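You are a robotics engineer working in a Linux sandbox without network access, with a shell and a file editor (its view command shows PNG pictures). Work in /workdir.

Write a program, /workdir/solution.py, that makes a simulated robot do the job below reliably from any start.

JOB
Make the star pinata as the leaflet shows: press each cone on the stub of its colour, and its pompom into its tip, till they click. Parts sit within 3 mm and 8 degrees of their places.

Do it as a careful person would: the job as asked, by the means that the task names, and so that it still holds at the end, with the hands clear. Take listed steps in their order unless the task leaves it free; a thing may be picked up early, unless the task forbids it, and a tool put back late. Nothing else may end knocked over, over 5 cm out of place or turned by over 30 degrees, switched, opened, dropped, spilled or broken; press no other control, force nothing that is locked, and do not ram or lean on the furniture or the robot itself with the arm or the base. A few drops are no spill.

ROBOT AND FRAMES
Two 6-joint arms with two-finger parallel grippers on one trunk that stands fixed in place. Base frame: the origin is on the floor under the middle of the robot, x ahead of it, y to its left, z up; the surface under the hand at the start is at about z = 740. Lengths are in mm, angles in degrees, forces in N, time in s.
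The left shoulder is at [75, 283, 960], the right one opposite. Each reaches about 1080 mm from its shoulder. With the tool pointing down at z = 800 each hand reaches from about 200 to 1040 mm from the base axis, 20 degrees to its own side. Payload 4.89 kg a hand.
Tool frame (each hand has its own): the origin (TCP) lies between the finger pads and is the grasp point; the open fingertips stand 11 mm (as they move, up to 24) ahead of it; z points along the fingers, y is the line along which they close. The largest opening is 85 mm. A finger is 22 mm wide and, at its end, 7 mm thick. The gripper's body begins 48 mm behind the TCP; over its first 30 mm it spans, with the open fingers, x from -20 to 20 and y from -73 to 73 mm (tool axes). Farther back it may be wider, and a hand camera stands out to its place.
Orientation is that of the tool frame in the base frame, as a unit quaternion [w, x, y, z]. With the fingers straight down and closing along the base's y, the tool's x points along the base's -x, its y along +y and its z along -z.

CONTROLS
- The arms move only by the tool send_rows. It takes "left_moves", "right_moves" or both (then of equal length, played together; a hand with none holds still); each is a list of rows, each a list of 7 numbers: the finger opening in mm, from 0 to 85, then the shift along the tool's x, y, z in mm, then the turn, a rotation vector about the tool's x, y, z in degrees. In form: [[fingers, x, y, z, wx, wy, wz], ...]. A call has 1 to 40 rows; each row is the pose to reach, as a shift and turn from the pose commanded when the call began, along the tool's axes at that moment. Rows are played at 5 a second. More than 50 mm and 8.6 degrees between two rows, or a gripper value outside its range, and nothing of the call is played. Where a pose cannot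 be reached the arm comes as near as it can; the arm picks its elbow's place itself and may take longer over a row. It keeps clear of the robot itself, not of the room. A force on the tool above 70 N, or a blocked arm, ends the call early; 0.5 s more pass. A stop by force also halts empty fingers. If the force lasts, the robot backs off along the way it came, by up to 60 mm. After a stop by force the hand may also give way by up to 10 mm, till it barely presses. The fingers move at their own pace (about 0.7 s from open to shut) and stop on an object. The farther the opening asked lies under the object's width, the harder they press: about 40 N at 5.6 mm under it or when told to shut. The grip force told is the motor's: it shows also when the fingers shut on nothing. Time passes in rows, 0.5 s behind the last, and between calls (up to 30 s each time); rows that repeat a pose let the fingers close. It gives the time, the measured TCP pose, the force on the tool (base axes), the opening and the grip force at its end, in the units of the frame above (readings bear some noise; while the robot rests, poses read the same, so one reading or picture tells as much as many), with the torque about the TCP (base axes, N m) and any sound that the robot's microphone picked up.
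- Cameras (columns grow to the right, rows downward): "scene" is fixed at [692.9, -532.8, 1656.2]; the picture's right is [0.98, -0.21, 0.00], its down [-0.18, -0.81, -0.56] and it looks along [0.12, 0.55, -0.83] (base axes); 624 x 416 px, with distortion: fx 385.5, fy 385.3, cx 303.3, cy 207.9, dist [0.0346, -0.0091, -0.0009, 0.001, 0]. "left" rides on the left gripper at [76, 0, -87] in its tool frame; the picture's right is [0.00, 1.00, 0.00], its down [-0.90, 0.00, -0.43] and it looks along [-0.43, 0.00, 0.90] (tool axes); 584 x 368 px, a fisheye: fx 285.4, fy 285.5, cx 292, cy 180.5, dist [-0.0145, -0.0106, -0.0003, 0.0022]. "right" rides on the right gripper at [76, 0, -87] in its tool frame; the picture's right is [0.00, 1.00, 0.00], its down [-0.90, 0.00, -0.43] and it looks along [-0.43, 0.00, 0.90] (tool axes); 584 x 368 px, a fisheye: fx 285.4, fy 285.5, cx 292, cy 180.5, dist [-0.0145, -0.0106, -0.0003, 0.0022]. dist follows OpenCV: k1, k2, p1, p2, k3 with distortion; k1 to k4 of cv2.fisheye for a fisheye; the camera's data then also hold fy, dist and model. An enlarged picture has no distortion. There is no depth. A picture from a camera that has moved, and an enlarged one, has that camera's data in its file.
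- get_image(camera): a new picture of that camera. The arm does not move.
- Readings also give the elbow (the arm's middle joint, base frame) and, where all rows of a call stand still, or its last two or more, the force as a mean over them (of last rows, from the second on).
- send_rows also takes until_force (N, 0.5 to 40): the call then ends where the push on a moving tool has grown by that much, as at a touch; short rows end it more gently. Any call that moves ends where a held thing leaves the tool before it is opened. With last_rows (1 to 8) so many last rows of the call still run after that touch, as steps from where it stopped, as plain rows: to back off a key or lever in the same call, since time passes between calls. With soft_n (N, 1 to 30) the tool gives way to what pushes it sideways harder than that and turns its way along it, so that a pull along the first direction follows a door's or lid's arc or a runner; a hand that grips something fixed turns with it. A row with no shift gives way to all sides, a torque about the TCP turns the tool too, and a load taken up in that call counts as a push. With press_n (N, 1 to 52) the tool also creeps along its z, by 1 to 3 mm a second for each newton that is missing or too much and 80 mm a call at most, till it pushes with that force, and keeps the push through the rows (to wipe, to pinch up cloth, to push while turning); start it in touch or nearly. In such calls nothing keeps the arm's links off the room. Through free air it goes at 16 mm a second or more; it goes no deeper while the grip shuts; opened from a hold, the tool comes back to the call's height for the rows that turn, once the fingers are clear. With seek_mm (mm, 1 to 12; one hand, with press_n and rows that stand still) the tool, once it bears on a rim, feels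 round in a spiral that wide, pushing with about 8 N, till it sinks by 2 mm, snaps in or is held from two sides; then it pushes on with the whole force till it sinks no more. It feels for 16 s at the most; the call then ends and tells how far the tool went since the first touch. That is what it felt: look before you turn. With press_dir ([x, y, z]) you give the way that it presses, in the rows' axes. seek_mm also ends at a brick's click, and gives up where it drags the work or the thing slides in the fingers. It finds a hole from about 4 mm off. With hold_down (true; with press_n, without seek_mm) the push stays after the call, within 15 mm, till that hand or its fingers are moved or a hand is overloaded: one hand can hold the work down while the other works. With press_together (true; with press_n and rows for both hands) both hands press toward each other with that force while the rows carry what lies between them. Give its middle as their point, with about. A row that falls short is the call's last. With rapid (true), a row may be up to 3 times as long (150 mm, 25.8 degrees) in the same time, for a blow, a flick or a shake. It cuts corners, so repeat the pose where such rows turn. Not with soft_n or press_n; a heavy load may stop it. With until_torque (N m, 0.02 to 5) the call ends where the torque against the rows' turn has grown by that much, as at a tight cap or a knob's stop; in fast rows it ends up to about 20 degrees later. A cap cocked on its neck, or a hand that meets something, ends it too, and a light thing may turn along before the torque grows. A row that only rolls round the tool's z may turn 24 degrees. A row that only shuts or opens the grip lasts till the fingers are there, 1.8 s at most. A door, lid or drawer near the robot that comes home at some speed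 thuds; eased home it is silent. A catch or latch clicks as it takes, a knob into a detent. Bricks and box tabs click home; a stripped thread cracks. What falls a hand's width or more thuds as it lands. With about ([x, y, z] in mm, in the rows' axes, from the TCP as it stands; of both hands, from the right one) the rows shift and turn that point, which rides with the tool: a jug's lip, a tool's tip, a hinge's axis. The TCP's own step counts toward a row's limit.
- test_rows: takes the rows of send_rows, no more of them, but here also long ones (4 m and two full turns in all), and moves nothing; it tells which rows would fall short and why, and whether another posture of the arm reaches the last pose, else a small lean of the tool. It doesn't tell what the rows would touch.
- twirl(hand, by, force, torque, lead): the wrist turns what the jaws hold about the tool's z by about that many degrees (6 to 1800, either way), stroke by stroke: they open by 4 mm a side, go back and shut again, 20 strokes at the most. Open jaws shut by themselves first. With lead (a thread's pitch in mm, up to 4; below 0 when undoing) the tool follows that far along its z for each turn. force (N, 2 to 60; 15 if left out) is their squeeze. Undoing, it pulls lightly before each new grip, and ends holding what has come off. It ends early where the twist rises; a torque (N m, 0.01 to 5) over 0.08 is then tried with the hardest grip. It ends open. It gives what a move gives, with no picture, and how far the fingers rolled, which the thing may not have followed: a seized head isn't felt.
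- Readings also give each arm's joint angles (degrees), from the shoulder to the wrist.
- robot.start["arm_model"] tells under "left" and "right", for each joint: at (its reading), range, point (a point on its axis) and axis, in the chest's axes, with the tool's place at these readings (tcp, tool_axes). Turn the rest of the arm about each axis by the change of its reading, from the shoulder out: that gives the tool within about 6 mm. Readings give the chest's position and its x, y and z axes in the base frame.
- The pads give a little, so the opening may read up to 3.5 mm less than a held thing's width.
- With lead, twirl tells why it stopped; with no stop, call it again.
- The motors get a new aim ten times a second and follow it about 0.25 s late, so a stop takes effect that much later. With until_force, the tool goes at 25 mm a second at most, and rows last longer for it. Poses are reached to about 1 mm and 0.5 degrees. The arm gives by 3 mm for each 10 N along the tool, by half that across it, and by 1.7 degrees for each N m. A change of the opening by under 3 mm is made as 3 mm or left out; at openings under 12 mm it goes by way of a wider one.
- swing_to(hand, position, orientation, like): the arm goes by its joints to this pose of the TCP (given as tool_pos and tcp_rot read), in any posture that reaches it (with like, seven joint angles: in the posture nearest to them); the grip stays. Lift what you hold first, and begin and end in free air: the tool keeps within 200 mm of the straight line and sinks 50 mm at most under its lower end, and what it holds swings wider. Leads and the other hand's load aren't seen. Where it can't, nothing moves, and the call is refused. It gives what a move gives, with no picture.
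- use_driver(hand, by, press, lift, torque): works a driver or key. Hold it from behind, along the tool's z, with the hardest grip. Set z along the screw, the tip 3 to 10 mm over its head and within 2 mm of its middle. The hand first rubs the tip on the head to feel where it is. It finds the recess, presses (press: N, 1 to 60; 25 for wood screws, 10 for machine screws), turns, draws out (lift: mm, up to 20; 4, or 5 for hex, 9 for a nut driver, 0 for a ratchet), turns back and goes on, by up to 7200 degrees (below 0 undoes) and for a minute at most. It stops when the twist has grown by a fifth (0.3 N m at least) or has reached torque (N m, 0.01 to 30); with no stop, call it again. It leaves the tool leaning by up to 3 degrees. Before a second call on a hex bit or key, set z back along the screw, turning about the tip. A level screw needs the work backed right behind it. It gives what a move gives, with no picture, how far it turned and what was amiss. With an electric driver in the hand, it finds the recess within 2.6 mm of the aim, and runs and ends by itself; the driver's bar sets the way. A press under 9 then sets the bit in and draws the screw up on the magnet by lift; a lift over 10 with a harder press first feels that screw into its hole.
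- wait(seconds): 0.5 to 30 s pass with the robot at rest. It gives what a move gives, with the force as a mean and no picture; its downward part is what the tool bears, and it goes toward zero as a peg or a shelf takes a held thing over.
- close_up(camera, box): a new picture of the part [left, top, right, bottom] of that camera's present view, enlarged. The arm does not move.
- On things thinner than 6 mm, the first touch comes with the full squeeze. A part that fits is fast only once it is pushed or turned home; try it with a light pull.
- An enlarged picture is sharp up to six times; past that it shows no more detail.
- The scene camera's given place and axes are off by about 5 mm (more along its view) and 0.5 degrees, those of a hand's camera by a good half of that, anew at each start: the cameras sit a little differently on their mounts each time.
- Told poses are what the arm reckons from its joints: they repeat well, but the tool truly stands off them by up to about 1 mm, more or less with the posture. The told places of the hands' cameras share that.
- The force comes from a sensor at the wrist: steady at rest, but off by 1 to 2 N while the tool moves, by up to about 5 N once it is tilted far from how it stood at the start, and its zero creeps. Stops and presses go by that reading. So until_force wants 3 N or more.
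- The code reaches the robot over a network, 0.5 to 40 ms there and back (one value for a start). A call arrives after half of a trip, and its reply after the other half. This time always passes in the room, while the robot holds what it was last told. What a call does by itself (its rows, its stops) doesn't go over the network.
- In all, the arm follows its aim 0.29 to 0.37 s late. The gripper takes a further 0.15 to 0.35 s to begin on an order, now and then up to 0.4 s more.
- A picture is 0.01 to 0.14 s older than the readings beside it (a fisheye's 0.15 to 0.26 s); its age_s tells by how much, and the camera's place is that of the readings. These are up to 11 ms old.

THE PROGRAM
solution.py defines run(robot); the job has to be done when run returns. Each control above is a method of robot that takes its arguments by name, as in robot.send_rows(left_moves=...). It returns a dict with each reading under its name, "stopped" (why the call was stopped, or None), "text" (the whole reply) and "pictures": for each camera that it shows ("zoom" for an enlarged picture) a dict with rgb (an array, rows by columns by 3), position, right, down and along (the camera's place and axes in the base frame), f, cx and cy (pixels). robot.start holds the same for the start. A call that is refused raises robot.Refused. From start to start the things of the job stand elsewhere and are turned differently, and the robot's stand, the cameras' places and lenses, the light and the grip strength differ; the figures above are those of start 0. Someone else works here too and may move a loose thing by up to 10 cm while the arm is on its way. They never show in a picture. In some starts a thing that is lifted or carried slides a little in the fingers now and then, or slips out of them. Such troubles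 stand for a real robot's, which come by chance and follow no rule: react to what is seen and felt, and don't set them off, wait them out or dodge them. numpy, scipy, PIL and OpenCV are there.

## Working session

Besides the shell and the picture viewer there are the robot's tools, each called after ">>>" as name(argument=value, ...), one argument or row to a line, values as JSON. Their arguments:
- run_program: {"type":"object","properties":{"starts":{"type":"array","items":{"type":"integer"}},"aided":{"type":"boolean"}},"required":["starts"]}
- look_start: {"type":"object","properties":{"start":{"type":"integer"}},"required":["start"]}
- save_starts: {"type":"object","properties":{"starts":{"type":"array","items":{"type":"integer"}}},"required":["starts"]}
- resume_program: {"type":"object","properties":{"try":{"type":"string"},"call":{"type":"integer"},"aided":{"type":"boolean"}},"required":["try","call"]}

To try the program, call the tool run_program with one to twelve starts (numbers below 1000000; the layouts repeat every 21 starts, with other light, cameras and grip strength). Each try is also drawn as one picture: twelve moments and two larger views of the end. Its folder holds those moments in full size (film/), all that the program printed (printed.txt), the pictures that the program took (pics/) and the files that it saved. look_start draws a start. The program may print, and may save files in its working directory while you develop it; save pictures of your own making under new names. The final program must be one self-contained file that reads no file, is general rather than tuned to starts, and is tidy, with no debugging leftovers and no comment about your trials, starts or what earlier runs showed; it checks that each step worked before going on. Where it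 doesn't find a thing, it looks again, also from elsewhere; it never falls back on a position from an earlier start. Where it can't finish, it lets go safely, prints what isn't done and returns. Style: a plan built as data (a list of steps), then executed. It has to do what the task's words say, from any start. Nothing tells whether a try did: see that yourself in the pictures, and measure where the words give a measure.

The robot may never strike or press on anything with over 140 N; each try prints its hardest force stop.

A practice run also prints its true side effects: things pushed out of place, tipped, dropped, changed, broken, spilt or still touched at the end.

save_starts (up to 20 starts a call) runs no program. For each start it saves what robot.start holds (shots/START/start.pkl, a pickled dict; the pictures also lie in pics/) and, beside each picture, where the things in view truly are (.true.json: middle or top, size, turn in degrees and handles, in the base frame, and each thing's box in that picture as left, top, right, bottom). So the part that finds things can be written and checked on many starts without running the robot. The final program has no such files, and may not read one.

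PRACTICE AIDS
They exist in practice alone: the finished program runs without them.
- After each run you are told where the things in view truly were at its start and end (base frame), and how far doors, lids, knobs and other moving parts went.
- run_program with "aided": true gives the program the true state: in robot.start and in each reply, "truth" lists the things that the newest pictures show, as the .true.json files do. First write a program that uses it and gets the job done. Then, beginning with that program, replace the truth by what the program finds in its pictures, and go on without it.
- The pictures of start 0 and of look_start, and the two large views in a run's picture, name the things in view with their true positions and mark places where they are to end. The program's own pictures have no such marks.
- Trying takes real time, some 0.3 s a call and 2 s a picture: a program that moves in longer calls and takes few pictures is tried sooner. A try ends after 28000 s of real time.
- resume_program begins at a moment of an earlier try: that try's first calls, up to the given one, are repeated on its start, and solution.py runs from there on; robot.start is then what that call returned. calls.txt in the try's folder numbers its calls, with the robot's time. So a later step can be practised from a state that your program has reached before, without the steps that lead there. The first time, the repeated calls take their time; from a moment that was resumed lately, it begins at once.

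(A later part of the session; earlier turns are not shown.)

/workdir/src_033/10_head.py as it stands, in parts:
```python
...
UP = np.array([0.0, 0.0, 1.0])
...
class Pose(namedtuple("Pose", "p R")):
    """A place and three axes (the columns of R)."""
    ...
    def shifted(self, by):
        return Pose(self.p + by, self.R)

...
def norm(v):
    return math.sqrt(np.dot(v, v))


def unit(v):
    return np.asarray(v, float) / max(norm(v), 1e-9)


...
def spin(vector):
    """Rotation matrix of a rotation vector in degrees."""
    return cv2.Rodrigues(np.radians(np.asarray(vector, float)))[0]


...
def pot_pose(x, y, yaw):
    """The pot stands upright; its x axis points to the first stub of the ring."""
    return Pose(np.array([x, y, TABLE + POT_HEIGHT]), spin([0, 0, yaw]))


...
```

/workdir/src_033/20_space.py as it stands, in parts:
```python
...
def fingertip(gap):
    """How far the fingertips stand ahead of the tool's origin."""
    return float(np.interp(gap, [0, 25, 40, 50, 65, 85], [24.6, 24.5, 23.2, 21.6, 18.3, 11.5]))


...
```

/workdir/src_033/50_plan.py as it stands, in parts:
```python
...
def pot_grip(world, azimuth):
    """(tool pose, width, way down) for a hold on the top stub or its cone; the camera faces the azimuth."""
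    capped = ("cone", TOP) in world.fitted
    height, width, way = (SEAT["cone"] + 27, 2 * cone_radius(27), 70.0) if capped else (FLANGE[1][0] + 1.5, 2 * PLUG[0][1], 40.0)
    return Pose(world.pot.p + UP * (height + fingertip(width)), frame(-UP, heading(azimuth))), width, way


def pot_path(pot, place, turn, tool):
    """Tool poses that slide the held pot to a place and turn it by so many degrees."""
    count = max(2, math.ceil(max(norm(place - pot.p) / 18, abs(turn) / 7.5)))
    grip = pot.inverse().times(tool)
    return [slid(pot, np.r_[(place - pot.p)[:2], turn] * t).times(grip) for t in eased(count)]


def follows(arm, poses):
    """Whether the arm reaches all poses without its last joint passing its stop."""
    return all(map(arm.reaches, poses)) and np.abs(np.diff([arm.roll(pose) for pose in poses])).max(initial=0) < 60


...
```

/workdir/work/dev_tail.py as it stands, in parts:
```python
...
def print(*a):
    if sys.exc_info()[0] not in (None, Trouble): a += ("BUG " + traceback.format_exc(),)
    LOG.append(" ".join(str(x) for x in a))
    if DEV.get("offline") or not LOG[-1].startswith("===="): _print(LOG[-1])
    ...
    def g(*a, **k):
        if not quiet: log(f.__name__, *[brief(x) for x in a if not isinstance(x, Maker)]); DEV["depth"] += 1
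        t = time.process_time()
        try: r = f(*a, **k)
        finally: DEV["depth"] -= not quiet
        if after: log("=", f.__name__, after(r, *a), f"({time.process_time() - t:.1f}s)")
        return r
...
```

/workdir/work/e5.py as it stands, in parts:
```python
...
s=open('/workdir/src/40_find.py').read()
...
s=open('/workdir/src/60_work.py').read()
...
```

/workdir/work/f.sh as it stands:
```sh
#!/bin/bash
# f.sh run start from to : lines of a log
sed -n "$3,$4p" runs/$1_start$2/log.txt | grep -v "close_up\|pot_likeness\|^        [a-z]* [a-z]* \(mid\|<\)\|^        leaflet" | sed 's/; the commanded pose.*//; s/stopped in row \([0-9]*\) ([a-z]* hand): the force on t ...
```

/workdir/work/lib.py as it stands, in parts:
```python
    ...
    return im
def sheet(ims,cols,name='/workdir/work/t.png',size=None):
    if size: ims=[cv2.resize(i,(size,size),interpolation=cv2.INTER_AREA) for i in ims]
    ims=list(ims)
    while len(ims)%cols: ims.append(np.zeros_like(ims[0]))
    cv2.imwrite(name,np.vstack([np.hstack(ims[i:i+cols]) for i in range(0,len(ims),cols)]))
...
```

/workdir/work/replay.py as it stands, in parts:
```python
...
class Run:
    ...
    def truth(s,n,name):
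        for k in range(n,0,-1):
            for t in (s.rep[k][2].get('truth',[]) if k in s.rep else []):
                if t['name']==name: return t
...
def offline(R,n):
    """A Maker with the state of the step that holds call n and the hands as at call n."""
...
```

```bash
cd /workdir && cat > work/t50.py <<'E'
exec(open('/workdir/work/replay.py').read())
R=Run('033_start38'); st=[s for s in R.states if s['index']==2][0]; m=offline(R,st['n']+1); W=m.world
def grip(world, azimuth, lean):
    tool,width,way=pot_grip(world,azimuth)
    pads=tool.p+tool.z*fingertip(width)
    axes=tool.R@spin([0,-lean,0])
    return Pose(pads+UP*11*math.sin(math.radians(lean))-axes[:,2]*fingertip(width),axes),width,way
t=grip(W,180,15)[0]; print(t.z,t.R[:,0])
for y in range(-200,201,40):
    row=[]
    for x in range(820,1001,20):
        W.pot=pot_pose(x,y,0); place=W.pot.p+unit(np.array([750-x,-y*0.3,0]))*40; best='--'
        for lean in (0,12,24):
            ok=[h.side[0] for h in m.hands if any(follows(h.arm,[(g:=grip(W,130+a,lean))[0].shifted(g[2]*UP),g[0]]+pot_path(W.pot,place,100,g[0])) for a in (0,30,-30,60,-60,90,-90))]
            if ok: best=f'{lean}{"".join(ok)}'; break
        row.append('%5s'%best)
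    print('%5d'%y,*row)
E
python work/t50.py
```

```text
[ 0.26 -0.   -0.97] [-0.97  0.   -0.26]
 -200    0r    0r    0r    0r    0r   12r   12r   12r   24r   24r
 -160    0r    0r    0r    0r    0r   12r   12r   24r   24r   24r
 -120    0r    0r    0r    0r   12r   12r   12r   24r   24r    --
  -80    0r    0r    0r   12r   12r   12r   24r   24r    --    --
  -40    0r    0r  12lr  12lr   12r   24r   24r    --    --    --
    0   0lr  12lr  12lr  12lr   12l   24r    --    --    --    --
   40    0l    0l  12lr  12lr   12l   24l   24l    --    --    --
   80    0l    0l    0l   12l   12l   12l   24l   24l    --    --
  120    0l    0l    0l    0l   12l   12l   12l   24l   24l    --
  160    0l    0l    0l    0l    0l   12l   12l   24l   24l   24l
  200    0l    0l    0l    0l    0l   12l   12l   12l   24l   24l
```

```bash
cd /workdir && for f in runs/03[23]_start*/log.txt; do echo -n "$f: "; awk '/^calibrate/{f=1;s=""} f&&/= pot_likeness/{s=s" "$3} /= calibrate|calibrate: /{if(f)printf "%s | ", s; f=0}' $f; echo; done; work/f.sh 033 26 250 400 | cut -c1-230 | head -150
```

```text
runs/032_start0/log.txt:  0.97 0.97 0.98 0.97 0.96 0.97 0.95 0.97 | 
runs/032_start1/log.txt:  0.97 0.96 0.97 0.97 0.97 0.97 0.97 0.97 | 
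runs/032_start13/log.txt:  0.94 0.95 0.95 0.96 0.97 0.96 0.97 0.96 | 
runs/032_start14/log.txt:  0.96 0.97 0.97 0.96 0.97 0.97 0.97 0.96 | 
runs/032_start15/log.txt:  0.95 0.95 0.94 0.96 0.96 0.94 0.95 0.95 | 
runs/032_start16/log.txt:  0.97 0.96 0.97 0.97 0.96 0.95 0.95 0.96 | 
runs/032_start17/log.txt:  |  |  |  |  | 
runs/032_start18/log.txt:  0.96 0.96 0.95 0.95 0.96 0.97 0.94 0.95 | 
runs/032_start3/log.txt:  0.97 0.98 0.96 0.97 0.96 0.97 0.96 0.96 | 
runs/032_start4/log.txt:  0.97 0.96 0.97 0.92 0.97 0.97 0.95 0.97 | 
runs/032_start6/log.txt:  0.96 0.97 0.95 0.96 0.95 0.96 0.92 0.94 | 
runs/032_start7/log.txt:  0.97 0.97 0.97 0.97 0.97 0.97 0.97 0.95 | 
runs/033_start21/log.txt:  0.97 0.97 0.98 0.97 0.97 0.94 0.95 0.90 | 
runs/033_start23/log.txt:  0.97 0.96 0.97 0.94 0.97 0.97 0.98 0.96 | 
runs/033_start26/log.txt:  0.97 0.98 0.97 0.96 0.97 0.97 0.98 0.95 | 
runs/033_start28/log.txt:  0.93 0.96 0.94 0.95 0.97 0.95 0.97 0.94 | 
runs/033_start29/log.txt:  0.97 0.96 0.97 0.94 0.96 0.97 0.96 0.95 | 
runs/033_start30/log.txt:  0.97 0.95 0.94 0.93 0.96 0.97 0.96 0.96 | 
runs/033_start31/log.txt:  0.98 0.97 0.97 0.97 0.97 0.97 0.94 0.97 | 
runs/033_start32/log.txt:  0.97 0.96 0.96 0.95 0.97 0.97 0.97 0.95 | 
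runs/033_start33/log.txt:  0.97 0.97 0.97 0.97 0.97 0.95 0.97 0.94 | 
runs/033_start35/log.txt:  0.97 0.94 0.97 0.94 0.97 0.96 0.97 0.96 | 
runs/033_start38/log.txt:  0.97 0.97 0.97 0.96 0.96 0.97 0.96 0.96 | 
runs/033_start40/log.txt:  |  0.96 0.89 0.97 0.89 0.95 0.95 0.94 0.95 | 
  watch left <[728.1  -5.8 886.8] z az 141.5 tilt 165.2 x az 102.7>
    #121 t251 R 14 rows  -> [607.8 -25.3 964.7] F[-0.1 -0.4  0.1] gap 80.4/0 of 80.0
    like (0.81, 0.89) taker (0.61, 0.93)
    like (0.81, 0.89) taker (0.61, 0.93)
  = measure seat [ 1.5 -0.5 30.1] lean 4.3 moved [ 1.4 -0.4  2.4] 4.5 | green cone mid [717.5  32.4 885.1] az 101 tilt 69 [truth #123 [717.  31. 885.] tilt 69 yaw -165.0] | pot [740.5 -87.6 830. ] yaw -79.9 [truth #123 [740. -89. 
  #124 t253 L 3 rows  -> [723.6  21.1 900.5] F[-0.7 -1.  -0.4] gap 39.9/19 of 35.7
    like (0.81, 0.88) taker (0.66, 0.93)
    like (0.81, 0.88) taker (0.66, 0.93)
  = measure seat [-0.1 -0.5 31. ] lean 0.2 moved [-0.1  0.  -0.2] 0.1 | green cone mid [718.2  32.7 887.2] az 100 tilt 65 [truth #126 [718.  32. 887.] tilt 65 yaw -166.0] | pot [740.4 -87.5 830. ] yaw -79.9 [truth #126 [740. -89. 
  #127 t256 L 2 rows  -> [724.4  21.7 900.4] F[-1.1 -0.5 -0.2] gap 39.9/18 of 35.7
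  #128 t259 L 14 rows {'until_force': 5} -> [729.1  -6.2 888.6] F[-1.9  2.6  0.3] gap 39.9/18 of 35.7
    like (0.84, 0.79) taker (0.51, 0.61)
  = way_left 1.1 pot [740.6 -88.  829.5] yaw -79.6 [truth #130 [740. -89. 812.] tilt 0 yaw -80.0] (0.6s)
  press (cone, green) left 1.09
    #131 t266 R 27 rows  -> [ 758.5 -183.1  875.1] F[0.2 0.4 0.7] gap 0.0/29 of 0.0
    #132 t268 R 6 rows {'until_force': 3} -> [ 757.  -177.7  871.6] F[0.5 0.2 2.1] gap 0.0/27 of 0.0 TOUCH 6
    #133 t269 L 2 rows  -> [729.5  -6.6 888.6] F[-3.9  7.7  3.7] gap 39.9/18 of 35.7
    #133 t269 R 2 rows  -> [ 757.  -177.6  871.6] F[ 1.1 -6.   2.9] gap 0.0/27 of 0.0
    #134 t270 L 2 rows  -> [729.4  -7.6 888. ] F[-5.7 14.3  6.2] gap 39.9/18 of 35.7 heard: snap
    #134 t270 R 2 rows  -> [ 757.  -177.5  871.6] F[  2.  -12.2   7.1] gap 0.0/27 of 0.0 heard: snap
    #135 t272 L 3 rows  -> [729.3  -7.2 887.8] F[-0.9  0.4 -0.1] gap 39.9/18 of 35.7
    #135 t272 R 3 rows  -> [ 757.2 -177.5  871.6] F[ 0.1 -2.   4.3] gap 0.0/27 of 0.0
    #136 t273 R 2 rows  -> [ 763.2 -211.5  888.1] F[0.  0.8 1.7] gap 0.0/29 of 0.0
  #137 t274 L 2 rows  -> [729.4  -7.2 888.7] F[-0.5 -0.4 -0.2] gap 52.1/0 of 51.9
  #138 t276 L 6 rows  -> [739.3 -17.  931. ] F[-0.3 -0.6 -0.3] gap 52.1/0 of 51.9
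check (cone, green) left
  = fit_joint (1.43, 0.21, 1.25) pot moved [-0.2  0.2  0.5]
    like (0.90) taker (0.61)
==== step 6 ('fit', 'cone', 'red') after call 139 wall 14:22:39
present (cone, red) left
  #140 t280 L 16 rows  -> [ 500.3  399.3 1101.2] F[-0.2 -0.6 -0.5] gap 52.1/0 of 51.9
  hold right 90.13
    #141 t285 R 20 rows  -> [740.2 -88.9 952.7] F[ 0.2 -0.1  0.7] gap 54.0/0 of 54.0
    = locate_pot [740.  -89.  829.3] yaw -79.6 [truth #142 [741. -90. 812.] tilt 0 yaw -80.0] (0.1s)
    #143 t288 R 10 rows {'until_force': 7} -> [739.9 -89.  911.9] F[0.  0.3 0.7] gap 54.0/0 of 54.0
    #144 t290 R 2 rows  -> [740.1 -89.  912. ] F[0.9 0.1 0.6] gap 35.9/37 of 0.0
  #145 t294 R 13 rows  -> [739.9 -88.6 911.9] F[0.9 1.8 0.3] gap 35.9/36 of 0.0
  #146 t297 R 15 rows  -> [740.1 -89.6 911.9] F[-0.5 -0.1  0.7] gap 35.9/37 of 0.0
  = locate_pot [740.1 -90.5 829.3] yaw 98.9 [truth #147 [740. -90. 812.] tilt 0 yaw 99.0] (0.1s)
  #148 t299 R 2 rows  -> [740.1 -89.6 911.9] F[-0.5  0.   0.8] gap 54.4/0 of 54.0
  #149 t300 R 2 rows  -> [740.1 -89.7 951.9] F[ 0.3 -0.1  0.4] gap 54.4/0 of 54.0
  #150 t304 R 17 rows  -> [ 499.5 -399.  1100.9] F[-0.6  0.5  0.2] gap 54.4/0 of 54.0
fetch (cone, red) left
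  #151 t308 L 16 rows  -> [944.6 363.1 897.5] F[-0.6  0.1  0.4] gap 80.0/0 of 80.0
  = locate 1/1 views red cone mid [984.1 365.8 756. ] az -99 tilt 100 [truth #152 [984. 365. 756.] tilt 100 yaw -161.0] like (0.87) (0.1s)
  = choose_grasp Grasp(cost 1.5 <[981.7 369.5 773.6] z az 47.3 tilt 161.6 x az -98.5> open 54 direct True) load <[-37.9   0.   20.3] z az -0.0 tilt 95.0 x az 180.0> (0.4s)
  #153 t312 L 16 rows  -> [972.  359.3 816.3] F[-1.   0.1  0.4] gap 54.0/0 of 53.7
  = locate 2/2 views red cone mid [984.3 365.7 755.8] az -99 tilt 100 [truth #154 [984. 365. 756.] tilt 100 yaw -161.0] like (0.87, 0.86) (0.3s)
  = choose_grasp Grasp(cost 1.5 <[981.9 369.5 773.3] z az 46.9 tilt 161.8 x az -98.6> open 54 direct True) load <[-37.9   0.   20.3] z az -0.0 tilt 95.0 x az 180.0> (0.2s)
  #155 t314 L 1 rows  -> [972.1 359.3 816.5] F[-0.5  0.   0.6] gap 54.0/0 of 53.7
  take (cone, red) left Grasp(cost 1.5 <[981.9 369.5 773.3] z az 46.9 tilt 161.8 x az -98.6> open 54 direct True)
    #156 t317 L 11 rows {'until_force': 5} -> [982.3 369.6 773.4] F[-0.7  0.2  0.7] gap 54.0/0 of 53.7
    #157 t318 L 2 rows  -> [982.3 369.5 773.5] F[-0.8 -0.2  0.6] gap 39.3/14 of 35.5
    #158 t320 L 6 rows  -> [982.4 369.7 813.4] F[-0.8  0.1 -0.2] gap 39.3/13 of 35.5
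set_on (cone, red) left
  #159 t326 L 26 rows  -> [744.8  46.  896.8] F[-0.8 -0.2  0.1] gap 39.3/13 of 35.5
  #160 t328 L 5 rows  -> [723.1  16.6 899.3] F[-0.5 -0.8  0. ] gap 39.7/15 of 35.5
  watch left <[727.3 -10.5 886.1] z az 98.9 tilt 159.6 x az 98.9>
    #161 t332 R 16 rows  -> [ 606.9 -128.2  987.8] F[ 0.7 -0.2  0.7] gap 80.4/0 of 80.0
    like (0.80, 0.94) taker (0.63, 0.84)
    like (0.80, 0.94) taker (0.63, 0.84)
  = measure seat [ 1.4 -1.3 29.5] lean 0.3 moved [-0.8  0.2  1. ] 0.2 | red cone mid [720.8  30.2 887.9] az 99 tilt 65 [truth #163 [720.  29. 888.] tilt 65 yaw -59.0] | pot [740.4 -88.5 829.9] yaw 98.9 [truth #163 [740. -89. 812.]
  #164 t334 L 2 rows  -> [724.1  19.4 898.8] F[-0.5 -0.8  0. ] gap 39.7/15 of 35.5
  #165 t338 L 14 rows {'until_force': 5} -> [728.8  -7.7 886.4] F[-1.3  2.7  1.5] gap 39.7/14 of 35.5
    like (0.82, 0.86) taker (0.45, 0.57)
  = way_left 1.4 pot [740.5 -88.7 829.6] yaw 98.8 [truth #167 [740. -90. 812.] tilt 0 yaw 99.0] (0.6s)
  press (cone, red) left 1.39
    #168 t343 R 17 rows  -> [ 765.8 -251.6  907.8] F[0.5 0.9 1.3] gap 0.0/28 of 0.0
    #169 t345 R 6 rows {'until_force': 3} -> [ 765.1 -245.4  903.8] F[-0.2  0.   1.7] gap 0.0/27 of 0.0 TOUCH 6
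    #170 t346 L 2 rows  -> [729.   -8.4 886.6] F[-2.9  8.7  5.2] gap 39.7/15 of 35.5
    #170 t346 R 2 rows  -> [ 764.9 -245.3  903.9] F[ 1.8 -6.4  2.9] gap 0.0/26 of 0.0
    #171 t347 L 2 rows  -> [729.1  -8.6 886.5] F[-4.2 14.1  7.8] gap 39.7/15 of 35.5
    #171 t347 R 2 rows  -> [ 765.1 -245.3  903.8] F[  0.6 -13.5   6.5] gap 0.0/27 of 0.0
    #172 t348 L 2 rows  -> [728.9  -9.6 886.1] F[-6.4 17.1  8.9] gap 39.7/14 of 35.5 heard: snap
    #172 t348 R 2 rows  -> [ 765.2 -245.2  903.7] F[  0.9 -17.8   9. ] gap 0.0/27 of 0.0 heard: snap
    #173 t349 L 3 rows  -> [728.6  -8.6 886. ] F[-0.2 -1.3 -0.2] gap 39.7/15 of 35.5
    #173 t349 R 3 rows  -> [ 765.  -244.7  904. ] F[ 0.8 -2.8  3.8] gap 0.0/27 of 0.0
    #174 t351 R 5 rows  -> [ 770.7 -279.5  919.8] F[1.4 0.8 1.1] gap 0.0/29 of 0.0
  #175 t352 L 2 rows  -> [728.6  -8.5 886.1] F[-0.7 -0.2  0.1] gap 51.7/0 of 51.7
  #176 t354 L 6 rows  -> [730.8 -23.8 927.9] F[-1.1 -0.2 -0.2] gap 51.7/0 of 51.7
check (cone, red) left
  = fit_joint (1.53, -0.04, 1.78) pot moved [-0.3  0.2  0.1]
    like (0.90) taker (0.55)
==== step 7 ('fit', 'cone', 'purple') after call 177 wall 14:25:00
present (cone, purple) left
  #178 t358 L 17 rows  -> [ 500.1  399.1 1103.1] F[-0.1 -0.3  0.4] gap 51.7/0 of 51.7
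  hold right 149.41
    #179 t364 R 21 rows  -> [739.6 -87.6 952.5] F[-0.3 -0.5  0.5] gap 54.0/0 of 54.0
    = locate_pot [739.3 -89.8 829.3] yaw 98.8 [truth #180 [740. -89. 812.] tilt 0 yaw 99.0] (0.1s)
    #181 t366 R 10 rows {'until_force': 7} -> [739.8 -90.1 912.1] F[-0.5  0.   0.5] gap 54.0/0 of 54.0
    #182 t368 R 2 rows  -> [740.1 -89.6 912.4] F[0.1 1.1 0.5] gap 36.3/37 of 0.0
  #183 t371 R 13 rows  -> [740.2 -88.1 912.4] F[ 0.5 -0.3  0.1] gap 36.3/36 of 0.0
  = locate_pot [739.3 -88.4 829.3] yaw 159.9 [truth #184 [740. -88. 812.] tilt 0 yaw 160.0] (0.1s)
  #185 t373 R 2 rows  -> [740.2 -88.  912.5] F[ 0.4 -0.8  0.5] gap 54.4/0 of 54.0
  #186 t374 R 2 rows  -> [740.1 -87.9 952.8] F[-0.4 -0.3  0.3] gap 54.4/0 of 54.0
  #187 t377 R 13 rows  -> [ 501.4 -400.6 1099.8] F[-0.2 -0.2  0.1] gap 54.4/0 of 54.0
fetch (cone, purple) left
  #188 t381 L 15 rows  -> [874.8 288.5 913.5] F[-0.9  0.   0. ] gap 80.4/0 of 80.0
  = locate 1/1 views purple cone mid [871.4 290.6 764.7] az 156 tilt 100 [truth #189 [872. 290. 765.] tilt 101 yaw -114.0] like (0.98) (0.2s)
  = choose_grasp Grasp(cost 0.9 <[872.1 290.2 781.6] z az -23.7 tilt 155.7 x az 156.3> open 54 direct True) load <[-36.9   0.   26.2] z az 0.0 tilt 104.0 x az -180.0> (0.3s)
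  #190 t384 L 9 rows  -> [854.8 296.8 823.1] F[-0.4  1.4  0.4] gap 53.5/0 of 53.7
  = locate 2/2 views purple cone mid [871.3 290.6 765.2] az 156 tilt 101 [truth #191 [872. 290. 765.] tilt 101 yaw -114.0] like (0.97, 0.90) (0.3s)
  = choose_grasp Grasp(cost 0.9 <[871.8 290.4 782.1] z az -23.7 tilt 155.0 x az 156.3> open 54 direct True) load <[-36.9   0.   26.2] z az 0.0 tilt 104.0 x az -180.0> (0.1s)
  #192 t385 L 1 rows  -> [854.1 298.8 823. ] F[-0.4  0.9  0.4] gap 53.5/0 of 53.7
  take (cone, purple) left Grasp(cost 0.9 <[871.8 290.4 782.1] z az -23.7 tilt 155.0 x az 156.3> open 54 direct True)
    #193 t388 L 11 rows {'until_force': 5} -> [872.5 289.9 782.1] F[-0.2  0.4  0.5] gap 53.5/0 of 53.7
    #194 t390 L 2 rows  -> [872.6 290.  782.1] F[-0.4  0.3  0.8] gap 39.7/15 of 35.9
    #195 t392 L 6 rows  -> [872.5 289.8 821.7] F[-0.1  0.3  0.1] gap 39.7/15 of 35.9
set_on (cone, purple) left
  #196 t395 L 14 rows  -> [721.   22.1 899.4] F[-0.5 -0.2 -1.1] gap 38.9/9 of 35.9
  watch left <[727.8  -6.1 886.1] z az 142.0 tilt 165.5 x az 102.3>
    #197 t399 R 14 rows  -> [ 592.3  -29.9 1016.9] F[ 0.2 -0.2  0.3] gap 80.4/0 of 80.0
    like (0.86, 0.88) taker (0.63, 0.88)
    like (0.86, 0.88) taker (0.63, 0.88)
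  = measure seat [ 2.6 -2.7 28.1] lean 2.5 moved [ 0.4 -3.1  1.3] 2.5 | purple cone mid [716.6  30.3 886.6] az 100 tilt 67 [truth #199 [717.  29. 886.] tilt 67 yaw -164.0] | pot [740.  -86.6 829.7] yaw 159.9 [truth #199 [740. -88.
  #200 t402 L 3 rows  -> [723.7  25.6 899.9] F[-1.  -0.7 -0.1] gap 38.9/8 of 35.9
    like (0.86, 0.91) taker (0.67, 0.93)
    like (0.86, 0.91) taker (0.67, 0.93)
  = measure seat [-0.   0.1 30.9] lean 0.3 moved [ 0.1 -0.7  0.1] 0.1 | purple cone mid [719.1  33.4 887.2] az 100 tilt 65 [truth #202 [719.  32. 887.] tilt 65 yaw -163.0] | pot [740.2 -86.9 829.9] yaw 159.8 [truth #202 [740. -88.
  #203 t404 L 2 rows  -> [723.7  25.5 899.9] F[-0.9 -0.5 -0.2] gap 38.9/9 of 35.9
  #204 t407 L 14 rows {'until_force': 5} -> [728.5  -1.3 887.8] F[-1.5  0.6 -0.4] gap 38.9/9 of 35.9 TOUCH 14
```

```bash
cd /workdir && awk '/==== step 9 /{f=1} f' runs/033_start26/log.txt | grep -v "cone mid.*\]$\|pompom mid\|board <\|leaflet <\|like (" | cut -c1-250 | head -130
```

```text
==== step 9 ('fit', 'cone', 'yellow') after call 255 wall 14:29:37
present (cone, yellow) left
  #256 t500 R 14 rows  -> [ 500.4 -400.9 1100.7] F[-0.2  0.6  0.4] gap 0.0/28 of 0.0
fetch (cone, yellow) left
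  #257 t503 L 12 rows  -> [672.3  78.4 889.5] F[-0.8  0.1  0.2] gap 80.8/0 of 80.0
  #258 close_up left
  = choose_grasp Grasp(cost 3.8 <[719.2 150.6 784.3] z az 119.6 tilt 155.9 x az -60.4> open 59 direct False) load <[-13.9   0.   15.2] z az 0.0 tilt 95.0 x az -180.0> (2.8s)
  #259 t512 L 23 rows  -> [719.6 125.4 998.3] F[-0.9 -0.6 -0.3] gap 58.8/0 of 58.7
  #260 t515 L 14 rows  -> [728.3 134.5 825.6] F[-1.  -1.1  0. ] gap 58.8/0 of 58.7
  #261 close_up left
  = choose_grasp Grasp(cost 3.6 <[719.  150.5 784.7] z az 119.5 tilt 156.0 x az -60.5> open 59 direct False) load <[-13.9   0.   15.2] z az 0.0 tilt 95.0 x az -180.0> (1.2s)
  #262 t518 L 1 rows  -> [728.3 134.5 825.7] F[-1.1 -1.3 -0.1] gap 58.8/0 of 58.7
  take (cone, yellow) left Grasp(cost 3.6 <[719.  150.5 784.7] z az 119.5 tilt 156.0 x az -60.5> open 59 direct False)
    #263 t520 L 10 rows {'until_force': 5} -> [718.2 151.  784.7] F[-0.8 -1.1  0.3] gap 58.8/0 of 58.7
    #264 t523 L 2 rows  -> [718.4 150.3 784.6] F[-0.8 -0.9  0.3] gap 44.3/14 of 40.4
    #265 t525 L 6 rows  -> [718.8 150.2 824.8] F[-1.  -1.  -0.8] gap 44.3/13 of 40.4
  put_down left left
    #266 t528 L 25 rows  -> [734.6 230.5 872.5] F[-0.2 -1.3  0.5] gap 40.3/0 of 40.4 stopped in row 11 (left hand): the held thing left the tool; the commanded pose is now the measured one
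fit cone yellow: the left hand was stopped on its way
recover
  #267 t532 L 13 rows  -> [ 499.   399.4 1099.4] F[-0.3 -0.6  0.1] gap 40.3/0 of 40.4
  survey
    #268 t535 L 13 rows  -> [ 730.3  130.7 1149.8] F[-0.7  0.  -0.1] gap 85.3/0 of 85.0
    #269 close_up left
    #270 t538 L 11 rows  -> [ 730.4  399.6 1150.7] F[-0.8 -0.7  0.2] gap 85.3/0 of 85.0
    #271 close_up left
    #272 t541 R 13 rows  -> [ 729.3 -129.9 1149.7] F[-0.3  0.1  0.4] gap 85.3/0 of 85.0
    #273 close_up right
    #274 t544 R 11 rows  -> [ 729.7 -400.6 1149.9] F[-0.3  0.2  0.4] gap 85.3/0 of 85.0
    #275 close_up right
    = notice [740.2 -87.2 829.3] yaw -140.2 [truth #275 [740. -87. 812.] tilt 0 yaw -140.0]
present (cone, yellow) left
fetch (cone, yellow) left
  #276 t551 L 13 rows  -> [682.9 143.4 904.1] F[-0.3  0.4  0.3] gap 80.4/0 of 80.0
  #277 close_up left
  = choose_grasp Grasp(cost 1.8 <[718.  120.7 772.4] z az -84.3 tilt 164.8 x az 95.7> open 54 direct True) load <[-36.9   0.   21.2] z az 0.0 tilt 104.0 x az -180.0> (1.8s)
  #278 t556 L 12 rows  -> [717.6 132.7 815.5] F[ 0.3 -0.2  0.4] gap 54.4/0 of 53.7
  #279 close_up left
  = choose_grasp Grasp(cost 1.8 <[718.  120.9 772.5] z az -84.7 tilt 164.0 x az 95.3> open 54 direct True) load <[-36.9  -0.   21.2] z az -0.0 tilt 104.0 x az 180.0> (0.9s)
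  #280 t558 L 1 rows  -> [716.8 133.6 816.5] F[-0.1  0.   0.9] gap 54.4/0 of 53.7
  take (cone, yellow) left Grasp(cost 1.8 <[718.  120.9 772.5] z az -84.7 tilt 164.0 x az 95.3> open 54 direct True)
    #281 t561 L 11 rows {'until_force': 5} -> [718.3 120.7 772.4] F[ 0.3 -0.3  0.8] gap 54.4/0 of 53.7
    #282 t564 L 2 rows  -> [718.3 120.8 772.4] F[ 0.1 -0.2  0.9] gap 39.7/10 of 35.7
    #283 t566 L 6 rows  -> [717.8 120.5 812. ] F[ 0.2  0.  -0.6] gap 39.7/11 of 35.7
set_on (cone, yellow) left
  #284 t568 L 38 rows  -> [718.1 120.3 976.6] F[-0.5  0.   0.5] gap 35.3/0 of 35.7 heard: thud stopped in row 6 (left hand): the held thing left the tool; the commanded pose is now the measured one
fit cone yellow: the left hand was stopped on its way
recover
  #285 t572 L 15 rows  -> [ 499.3  399.7 1100.3] F[-0.7 -0.1 -0.2] gap 35.3/0 of 35.7
  survey
    #286 t575 L 13 rows  -> [ 730.   129.6 1148.7] F[-0.3  0.1  0. ] gap 84.8/0 of 85.0
    #287 close_up left
    #288 t578 L 11 rows  -> [ 729.8  400.  1149.1] F[-0.9 -0.6  0. ] gap 84.8/0 of 85.0
    #289 close_up left
    #290 t581 R 11 rows  -> [ 729.9 -129.9 1149.3] F[0.7 0.  0.3] gap 85.3/0 of 85.0
    #291 close_up right
    #292 t584 R 11 rows  -> [ 730.2 -400.2 1150. ] F[0.  0.5 0.6] gap 85.3/0 of 85.0
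    #293 close_up right
    = notice [740.3 -87.2 829.3] yaw -140.2 [truth #293 [740. -87. 812.] tilt 0 yaw -140.0]
present (cone, yellow) left
fetch (cone, yellow) left
  #294 t592 L 14 rows  -> [660.6  96.2 899.3] F[-0.3  0.1  0.5] gap 80.0/0 of 80.0
  #295 close_up left
  = choose_grasp Grasp(cost 2.3 <[691.5  74.6 773.8] z az -104.4 tilt 155.4 x az 75.6> open 54 direct True) load <[-36.9   0.   26.2] z az -0.0 tilt 104.0 x az 180.0> (2.0s)
  #296 t598 L 15 rows  -> [696.2  92.8 814.4] F[-0.1  0.   0.6] gap 54.0/0 of 53.7
  #297 close_up left
  = choose_grasp Grasp(cost 2.2 <[692.1  74.2 772.9] z az -104.3 tilt 155.6 x az 75.7> open 54 direct True) load <[-36.9   0.   26.2] z az 0.0 tilt 104.0 x az -180.0> (0.9s)
  #298 t600 L 1 rows  -> [696.5  91.6 814.6] F[ 0.  -0.3  0.6] gap 54.0/0 of 53.7
  take (cone, yellow) left Grasp(cost 2.2 <[692.1  74.2 772.9] z az -104.3 tilt 155.6 x az 75.7> open 54 direct True)
    #299 t603 L 11 rows {'until_force': 5} -> [692.1  74.5 772.9] F[0.  0.  0.9] gap 54.0/0 of 53.7
    #300 t604 L 2 rows  -> [692.2  74.5 773.1] F[-0.2 -0.3  0.9] gap 38.4/12 of 35.4
    #301 t606 L 6 rows  -> [692.   74.5 812.5] F[0.1 0.4 0.4] gap 38.4/12 of 35.4
set_on (cone, yellow) left
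  #302 t610 L 36 rows  -> [692.5 124.6 962.4] F[-0.1 -0.4  0.9] gap 35.7/0 of 35.4 heard: thud stopped in row 11 (left hand): the held thing left the tool; the commanded pose is now the measured one
fit cone yellow: the left hand was stopped on its way
recover
  #303 t614 L 17 rows  -> [ 499.8  400.3 1100.5] F[-0.4 -0.4 -0.2] gap 35.7/0 of 35.4
  survey
    #304 t617 L 13 rows  -> [ 730.3  129.6 1150.1] F[-0.9  0.   0.5] gap 84.8/0 of 85.0
    #305 close_up left
    #306 t620 L 11 rows  -> [ 728.8  400.5 1149.9] F[-0.2 -0.6  0.4] gap 84.8/0 of 85.0
    #307 close_up left
    #308 t623 R 11 rows  -> [ 730.3 -129.8 1150.3] F[0.  0.  0.5] gap 85.3/0 of 85.0
    #309 close_up right
    #310 t626 R 11 rows  -> [ 729.1 -400.4 1149.3] F[ 0.2  1.2 -0.1] gap 85.3/0 of 85.0
    #311 close_up right
    = notice [740.2 -87.1 829.3] yaw -140.3 [truth #311 [740. -87. 812.] tilt 0 yaw -140.0]
present (cone, yellow) left
fetch (cone, yellow) left
  #312 t633 L 12 rows  -> [651.6 284.  872. ] F[-0.3  0.1  0.6] gap 80.0/0 of 80.0
  #313 close_up left
  = choose_grasp Grasp(cost 1.9 <[611.5 197.5 769.4] z az -171.0 tilt 165.2 x az -171.0> open 54 direct True) load <[37.9  0.  15.3] z az -180.0 tilt 95.0 x az 0.0> (1.6s)
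  #314 t637 L 9 rows  -> [623.2 199.7 813. ] F[-0.5 -0.4  0.4] gap 54.0/0 of 53.7
  #315 close_up left
  = choose_grasp Grasp(cost 2.0 <[611.4 197.3 769. ] z az -170.9 tilt 165.2 x az -170.9> open 54 direct True) load <[37.9  0.  15.3] z az -180.0 tilt 95.0 x az 0.0> (0.5s)
  #316 t639 L 1 rows  -> [622.6 198.6 812.7] F[-0.2 -0.5  0.3] gap 54.0/0 of 53.7
  take (cone, yellow) left Grasp(cost 2.0 <[611.4 197.3 769. ] z az -170.9 tilt 165.2 x az -170.9> open 54 direct True)
    #317 t642 L 11 rows {'until_force': 5} -> [611.3 196.9 768.6] F[-0.6  0.1  0.7] gap 54.0/0 of 53.7
    #318 t644 L 2 rows  -> [611.3 196.9 768.6] F[-0.6 -0.2  0.9] gap 38.9/10 of 35.5
    #319 t646 L 6 rows  -> [611.7 197.  808.2] F[-1.  -0.7 -1. ] gap 38.9/10 of 35.5
set_on (cone, yellow) left
  #320 t651 L 25 rows  -> [685.9 -32.8 985.3] F[1.2 2.6 1.4] gap 34.9/0 of 35.5 stopped in row 21 (left hand): the held thing left the tool; the commanded pose is now the measured one
fit cone yellow: the left hand was stopped on its way
recover
  #321 t655 L 18 rows  -> [ 499.8  399.7 1100.8] F[-0.7 -1.2  0.2] gap 34.9/0 of 35.5
  survey
    #322 t659 L 13 rows  -> [ 729.8  129.2 1147.2] F[-0.7  0.1  0.2] gap 85.3/0 of 85.0
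    #323 close_up left
    #324 t662 L 11 rows  -> [ 730.2  400.6 1149.9] F[-0.4 -0.5  0.4] gap 85.3/0 of 85.0
    #325 close_up left
    #326 t664 R 11 rows  -> [ 729.8 -130.3 1150.4] F[ 0.6 -0.1  0. ] gap 85.3/0 of 85.0
    #327 close_up right
    #328 t668 R 11 rows  -> [ 729.2 -399.9 1149.9] F[0.8 0.1 0.5] gap 85.3/0 of 85.0
    #329 close_up right
    = notice [740.3 -87.1 829.3] yaw -140.3 [truth #329 [740. -87. 812.] tilt 0 yaw -140.0]
present (cone, yellow) left
fetch (cone, yellow) left
  #330 t675 L 14 rows  -> [615.6  88.  900.2] F[-0.2  0.3  0.7] gap 80.4/0 of 80.0
  #331 close_up left
  = choose_grasp Grasp(cost 2.2 <[647.1  67.4 773.4] z az -53.5 tilt 156.3 x az 126.5> open 54 direct True) load <[-36.9   0.   26.2] z az -0.0 tilt 104.0 x az 180.0> (2.0s)
  #332 t680 L 8 rows  -> [637.   81.9 814.8] F[0.2 0.1 0.6] gap 54.4/0 of 53.7
  #333 close_up left
  = choose_grasp Grasp(cost 2.2 <[646.9  67.7 773.6] z az -53.7 tilt 155.3 x az 126.3> open 54 direct True) load <[-36.9   0.   26.2] z az -0.0 tilt 104.0 x az 180.0> (1.1s)
  #334 t682 L 1 rows  -> [635.7  82.7 814.8] F[0.4 0.2 0.4] gap 54.4/0 of 53.7
  take (cone, yellow) left Grasp(cost 2.2 <[646.9  67.7 773.6] z az -53.7 tilt 155.3 x az 126.3> open 54 direct True)
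    #335 t685 L 11 rows {'until_force': 5} -> [647.2  67.2 774.1] F[0.  0.7 0.7] gap 54.4/0 of 53.7
    #336 t686 L 2 rows  -> [647.3  67.2 773.6] F[0.4 0.1 1.9] gap 39.7/13 of 35.9
    #337 t688 L 6 rows  -> [647.1  67.3 813.5] F[-0.1  0.1  0.1] gap 39.7/13 of 35.9
set_on (cone, yellow) left
  #338 t697 L 39 rows  -> [749.5 -72.1 959.6] F[0.7 1.  0.4] gap 39.9/15 of 35.9
```

```bash
cd /workdir && for f in runs/03[123]_start*/log.txt; do awk -v f=$f '/^==== step/{step=$0} /^ *take /{n++} /left the tool|slipped out/{d=d" ["substr(step,11,32)" "$1"]"} END{print f, n" takes", d}' $f; done; cat work/slips.py | head -30
```

```text
runs/031_start1/log.txt 12 takes 
runs/031_start10/log.txt 19 takes  [15 ('fit', 'pompom', 'pink') aft #575]
runs/031_start11/log.txt 15 takes 
runs/031_start12/log.txt 22 takes  [8 ('fit', 'cone', 'pink') after  #279] [11 ('fit', 'pompom', 'orange') a #369]
runs/031_start2/log.txt 18 takes 
runs/031_start3/log.txt 8 takes 
runs/031_start4/log.txt 7 takes  [6 ('fit', 'cone', 'red') after c #153]
runs/031_start5/log.txt 15 takes 
runs/031_start6/log.txt 26 takes 
runs/031_start7/log.txt 9 takes  [5 ('fit', 'cone', 'green') after #173]
runs/031_start8/log.txt 18 takes 
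runs/031_start9/log.txt 10 takes 
runs/032_start0/log.txt 15 takes 
runs/032_start1/log.txt 15 takes 
runs/032_start13/log.txt 15 takes 
runs/032_start14/log.txt 16 takes 
runs/032_start15/log.txt 15 takes 
runs/032_start16/log.txt 17 takes 
runs/032_start17/log.txt  takes 
runs/032_start18/log.txt 16 takes 
runs/032_start3/log.txt 15 takes 
runs/032_start4/log.txt 15 takes 
runs/032_start6/log.txt 19 takes 
runs/032_start7/log.txt 17 takes 
runs/033_start21/log.txt 17 takes 
runs/033_start23/log.txt 16 takes 
runs/033_start26/log.txt 11 takes  [9 ('fit', 'cone', 'yellow') afte #266] [9 ('fit', 'cone', 'yellow') afte #284] [9 ('fit', 'cone', 'yellow') afte #302] [9 ('fit', 'cone', 'yellow') afte #320]
runs/033_start28/log.txt 15 takes 
runs/033_start29/log.txt 16 takes 
runs/033_start30/log.txt 16 takes 
runs/033_start31/log.txt 18 takes 
runs/033_start32/log.txt 15 takes 
runs/033_start33/log.txt 16 takes 
runs/033_start35/log.txt 16 takes 
runs/033_start38/log.txt  takes 
runs/033_start40/log.txt  takes 
import re,sys,glob
for f in sorted(glob.glob(f'runs/{sys.argv[1]}_start*/log.txt'),key=lambda f:int(re.search(r'start(\d+)',f)[1])):
    L=open(f).read().split('\n'); print('---',f)
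    for i,l in enumerate(L):
        m=re.match(r'\s*take \((\w+), (\w+)\)',l)
        if m:
            load=re.search(r'load <(\[.*?\]).*tilt (\S+) x',next(x for x in L[i::-1] if 'choose_grasp' in x))
            out=''
            for x in L[i+1:i+30]:
                g=re.search(r'gap (\S+ of \S+)',x)
                if g and re.search(r'#\d+ t\d+ [LR] 5 rows',x) and not out: out=g[1]
                if 'left the tool' in x: out+='  DROP '+re.search(r'#\d+.*?\]',x)[0]+re.search(r'row \d+',x)[0]; break
                if '= measure' in x:
                    q=re.search(r'moved (\[.*?\] \S+)',x); out+='  '+(q[1] if q else 'unseen'); break
                if re.match(r'fit ',x): out+='  '+x; break
                if re.match(r'\s*take',x): out+='  (regrasp)'; break
            big=re.search(r'DROP|unseen|fit |regrasp',out) or float(out.split()[-1])>6 or max(abs(float(v)) for v in re.search(r'\[(.*?)\]',out)[1].split())>3.5
            if big or len(sys.argv)>2: print(i,m[1],m[2],load[1],load[2],'|',out)
```

```bash
cd /workdir && cat > work/t51.py <<'E'
exec(open('/workdir/work/replay.py').read())
R=Run('033_start26')
ims=[cv2.resize(cv2.imread(R.pic[n]),(400,400)) for n in (258,261,277,279,295,297,313,315,331,333,340,341) if n in R.pic]
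while len(ims)%4: ims.append(np.zeros_like(ims[0]))
cv2.imwrite('work/t.png',np.vstack([np.hstack(ims[i:i+4]) for i in range(0,len(ims),4)]))
for n in (266,284,302,320):
    nm,a,r=R.rep[n]; print(n,r['text'][:600].replace('\n',' | ')[-10:], r['stopped']); 
    rows=np.array(a['left_moves']); print(np.round(np.linalg.norm(np.diff(np.vstack([np.zeros(3),rows[:,1:4]]),axis=0),axis=1)),'\n',np.round(np.linalg.norm(np.diff(np.vstack([np.zeros(3),rows[:,4:]]),axis=0),axis=1)))
    print(R.truth(n+9,'yellow cone'))
E
python work/t51.py
```

```text
266 .9] | left stopped in row 11 (left hand): the held thing left the tool; the commanded pose is now the measured one
[38. 38.  4.  9. 12. 12. 12. 12. 12. 12. 12. 12. 12. 12. 12. 12. 12. 12. 12. 12. 12. 12. 12. 12.  0.] 
 [0. 0. 2. 5. 7. 7. 7. 7. 7. 7. 7. 7. 7. 7. 7. 7. 7. 7. 7. 7. 7. 7. 7. 8. 0.]
{'name': 'yellow cone', 'centre': [717.0, 125.0, 761.0], 'size': [45.0, 44.0, 92.0], 'yaw': 5.0, 'tilt': 92, 'foot_top_z': [736.0, 785.0]}
284 .1] | left stopped in row 6 (left hand): the held thing left the tool; the commanded pose is now the measured one
[12. 29. 42. 42. 42. 29. 12.  2.  5.  7.  7.  7.  7.  7.  7.  7.  7.  7.  7.  7.  7.  7.  7.  7.  7.  7.  7.  7.  7.  7.  7.  7.  7.  7.  7.  7.  0.  0.] 
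 [0. 0. 0. 0. 0. 0. 0. 1. 3. 5. 5. 5. 5. 5. 5. 5. 5. 5. 5. 5. 5. 5. 5. 5. 6. 6. 6. 6. 6. 6. 6. 7. 7. 7. 8. 8. 0. 0.]
{'name': 'yellow cone', 'centre': [692.0, 75.0, 756.0], 'size': [45.0, 44.0, 92.0], 'yaw': 137.0, 'tilt': 100, 'foot_top_z': [720.0, 792.0]}
302 8.0] | lef stopped in row 11 (left hand): the held thing left the tool; the commanded pose is now the measured one
[35. 35. 12. 28. 39. 28. 12.  2.  4.  6.  6.  6.  6.  6.  6.  6.  6.  6.  6.  6.  6.  6.  6.  6.  6.  6.  6.  6.  6.  6.  6.  6.  6.  6.  0.  0.] 
 [0. 0. 0. 0. 0. 0. 0. 2. 4. 5. 5. 5. 5. 5. 5. 6. 6. 6. 6. 6. 6. 6. 6. 6. 6. 6. 6. 6. 7. 7. 7. 7. 7. 8. 0. 0.]
{'name': 'yellow cone', 'centre': [616.0, 197.0, 756.0], 'size': [45.0, 44.0, 92.0], 'yaw': 90.0, 'tilt': 100, 'foot_top_z': [717.0, 795.0]}
320 1] | left  stopped in row 21 (left hand): the held thing left the tool; the commanded pose is now the measured one
[ 5. 11. 16. 16. 16. 16. 16. 16. 16. 16. 16. 16. 16. 16. 16. 16. 16. 16. 16. 11.  5. 35. 35.  0.  0.] 
 [1. 3. 5. 5. 5. 5. 5. 6. 6. 6. 6. 7. 7. 7. 8. 8. 8. 8. 7. 5. 2. 0. 0. 0. 0.]
{'name': 'yellow cone', 'centre': [647.0, 67.0, 756.0], 'size': [45.0, 44.0, 92.0], 'yaw': 36.0, 'tilt': 101, 'foot_top_z': [726.0, 787.0]}
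```

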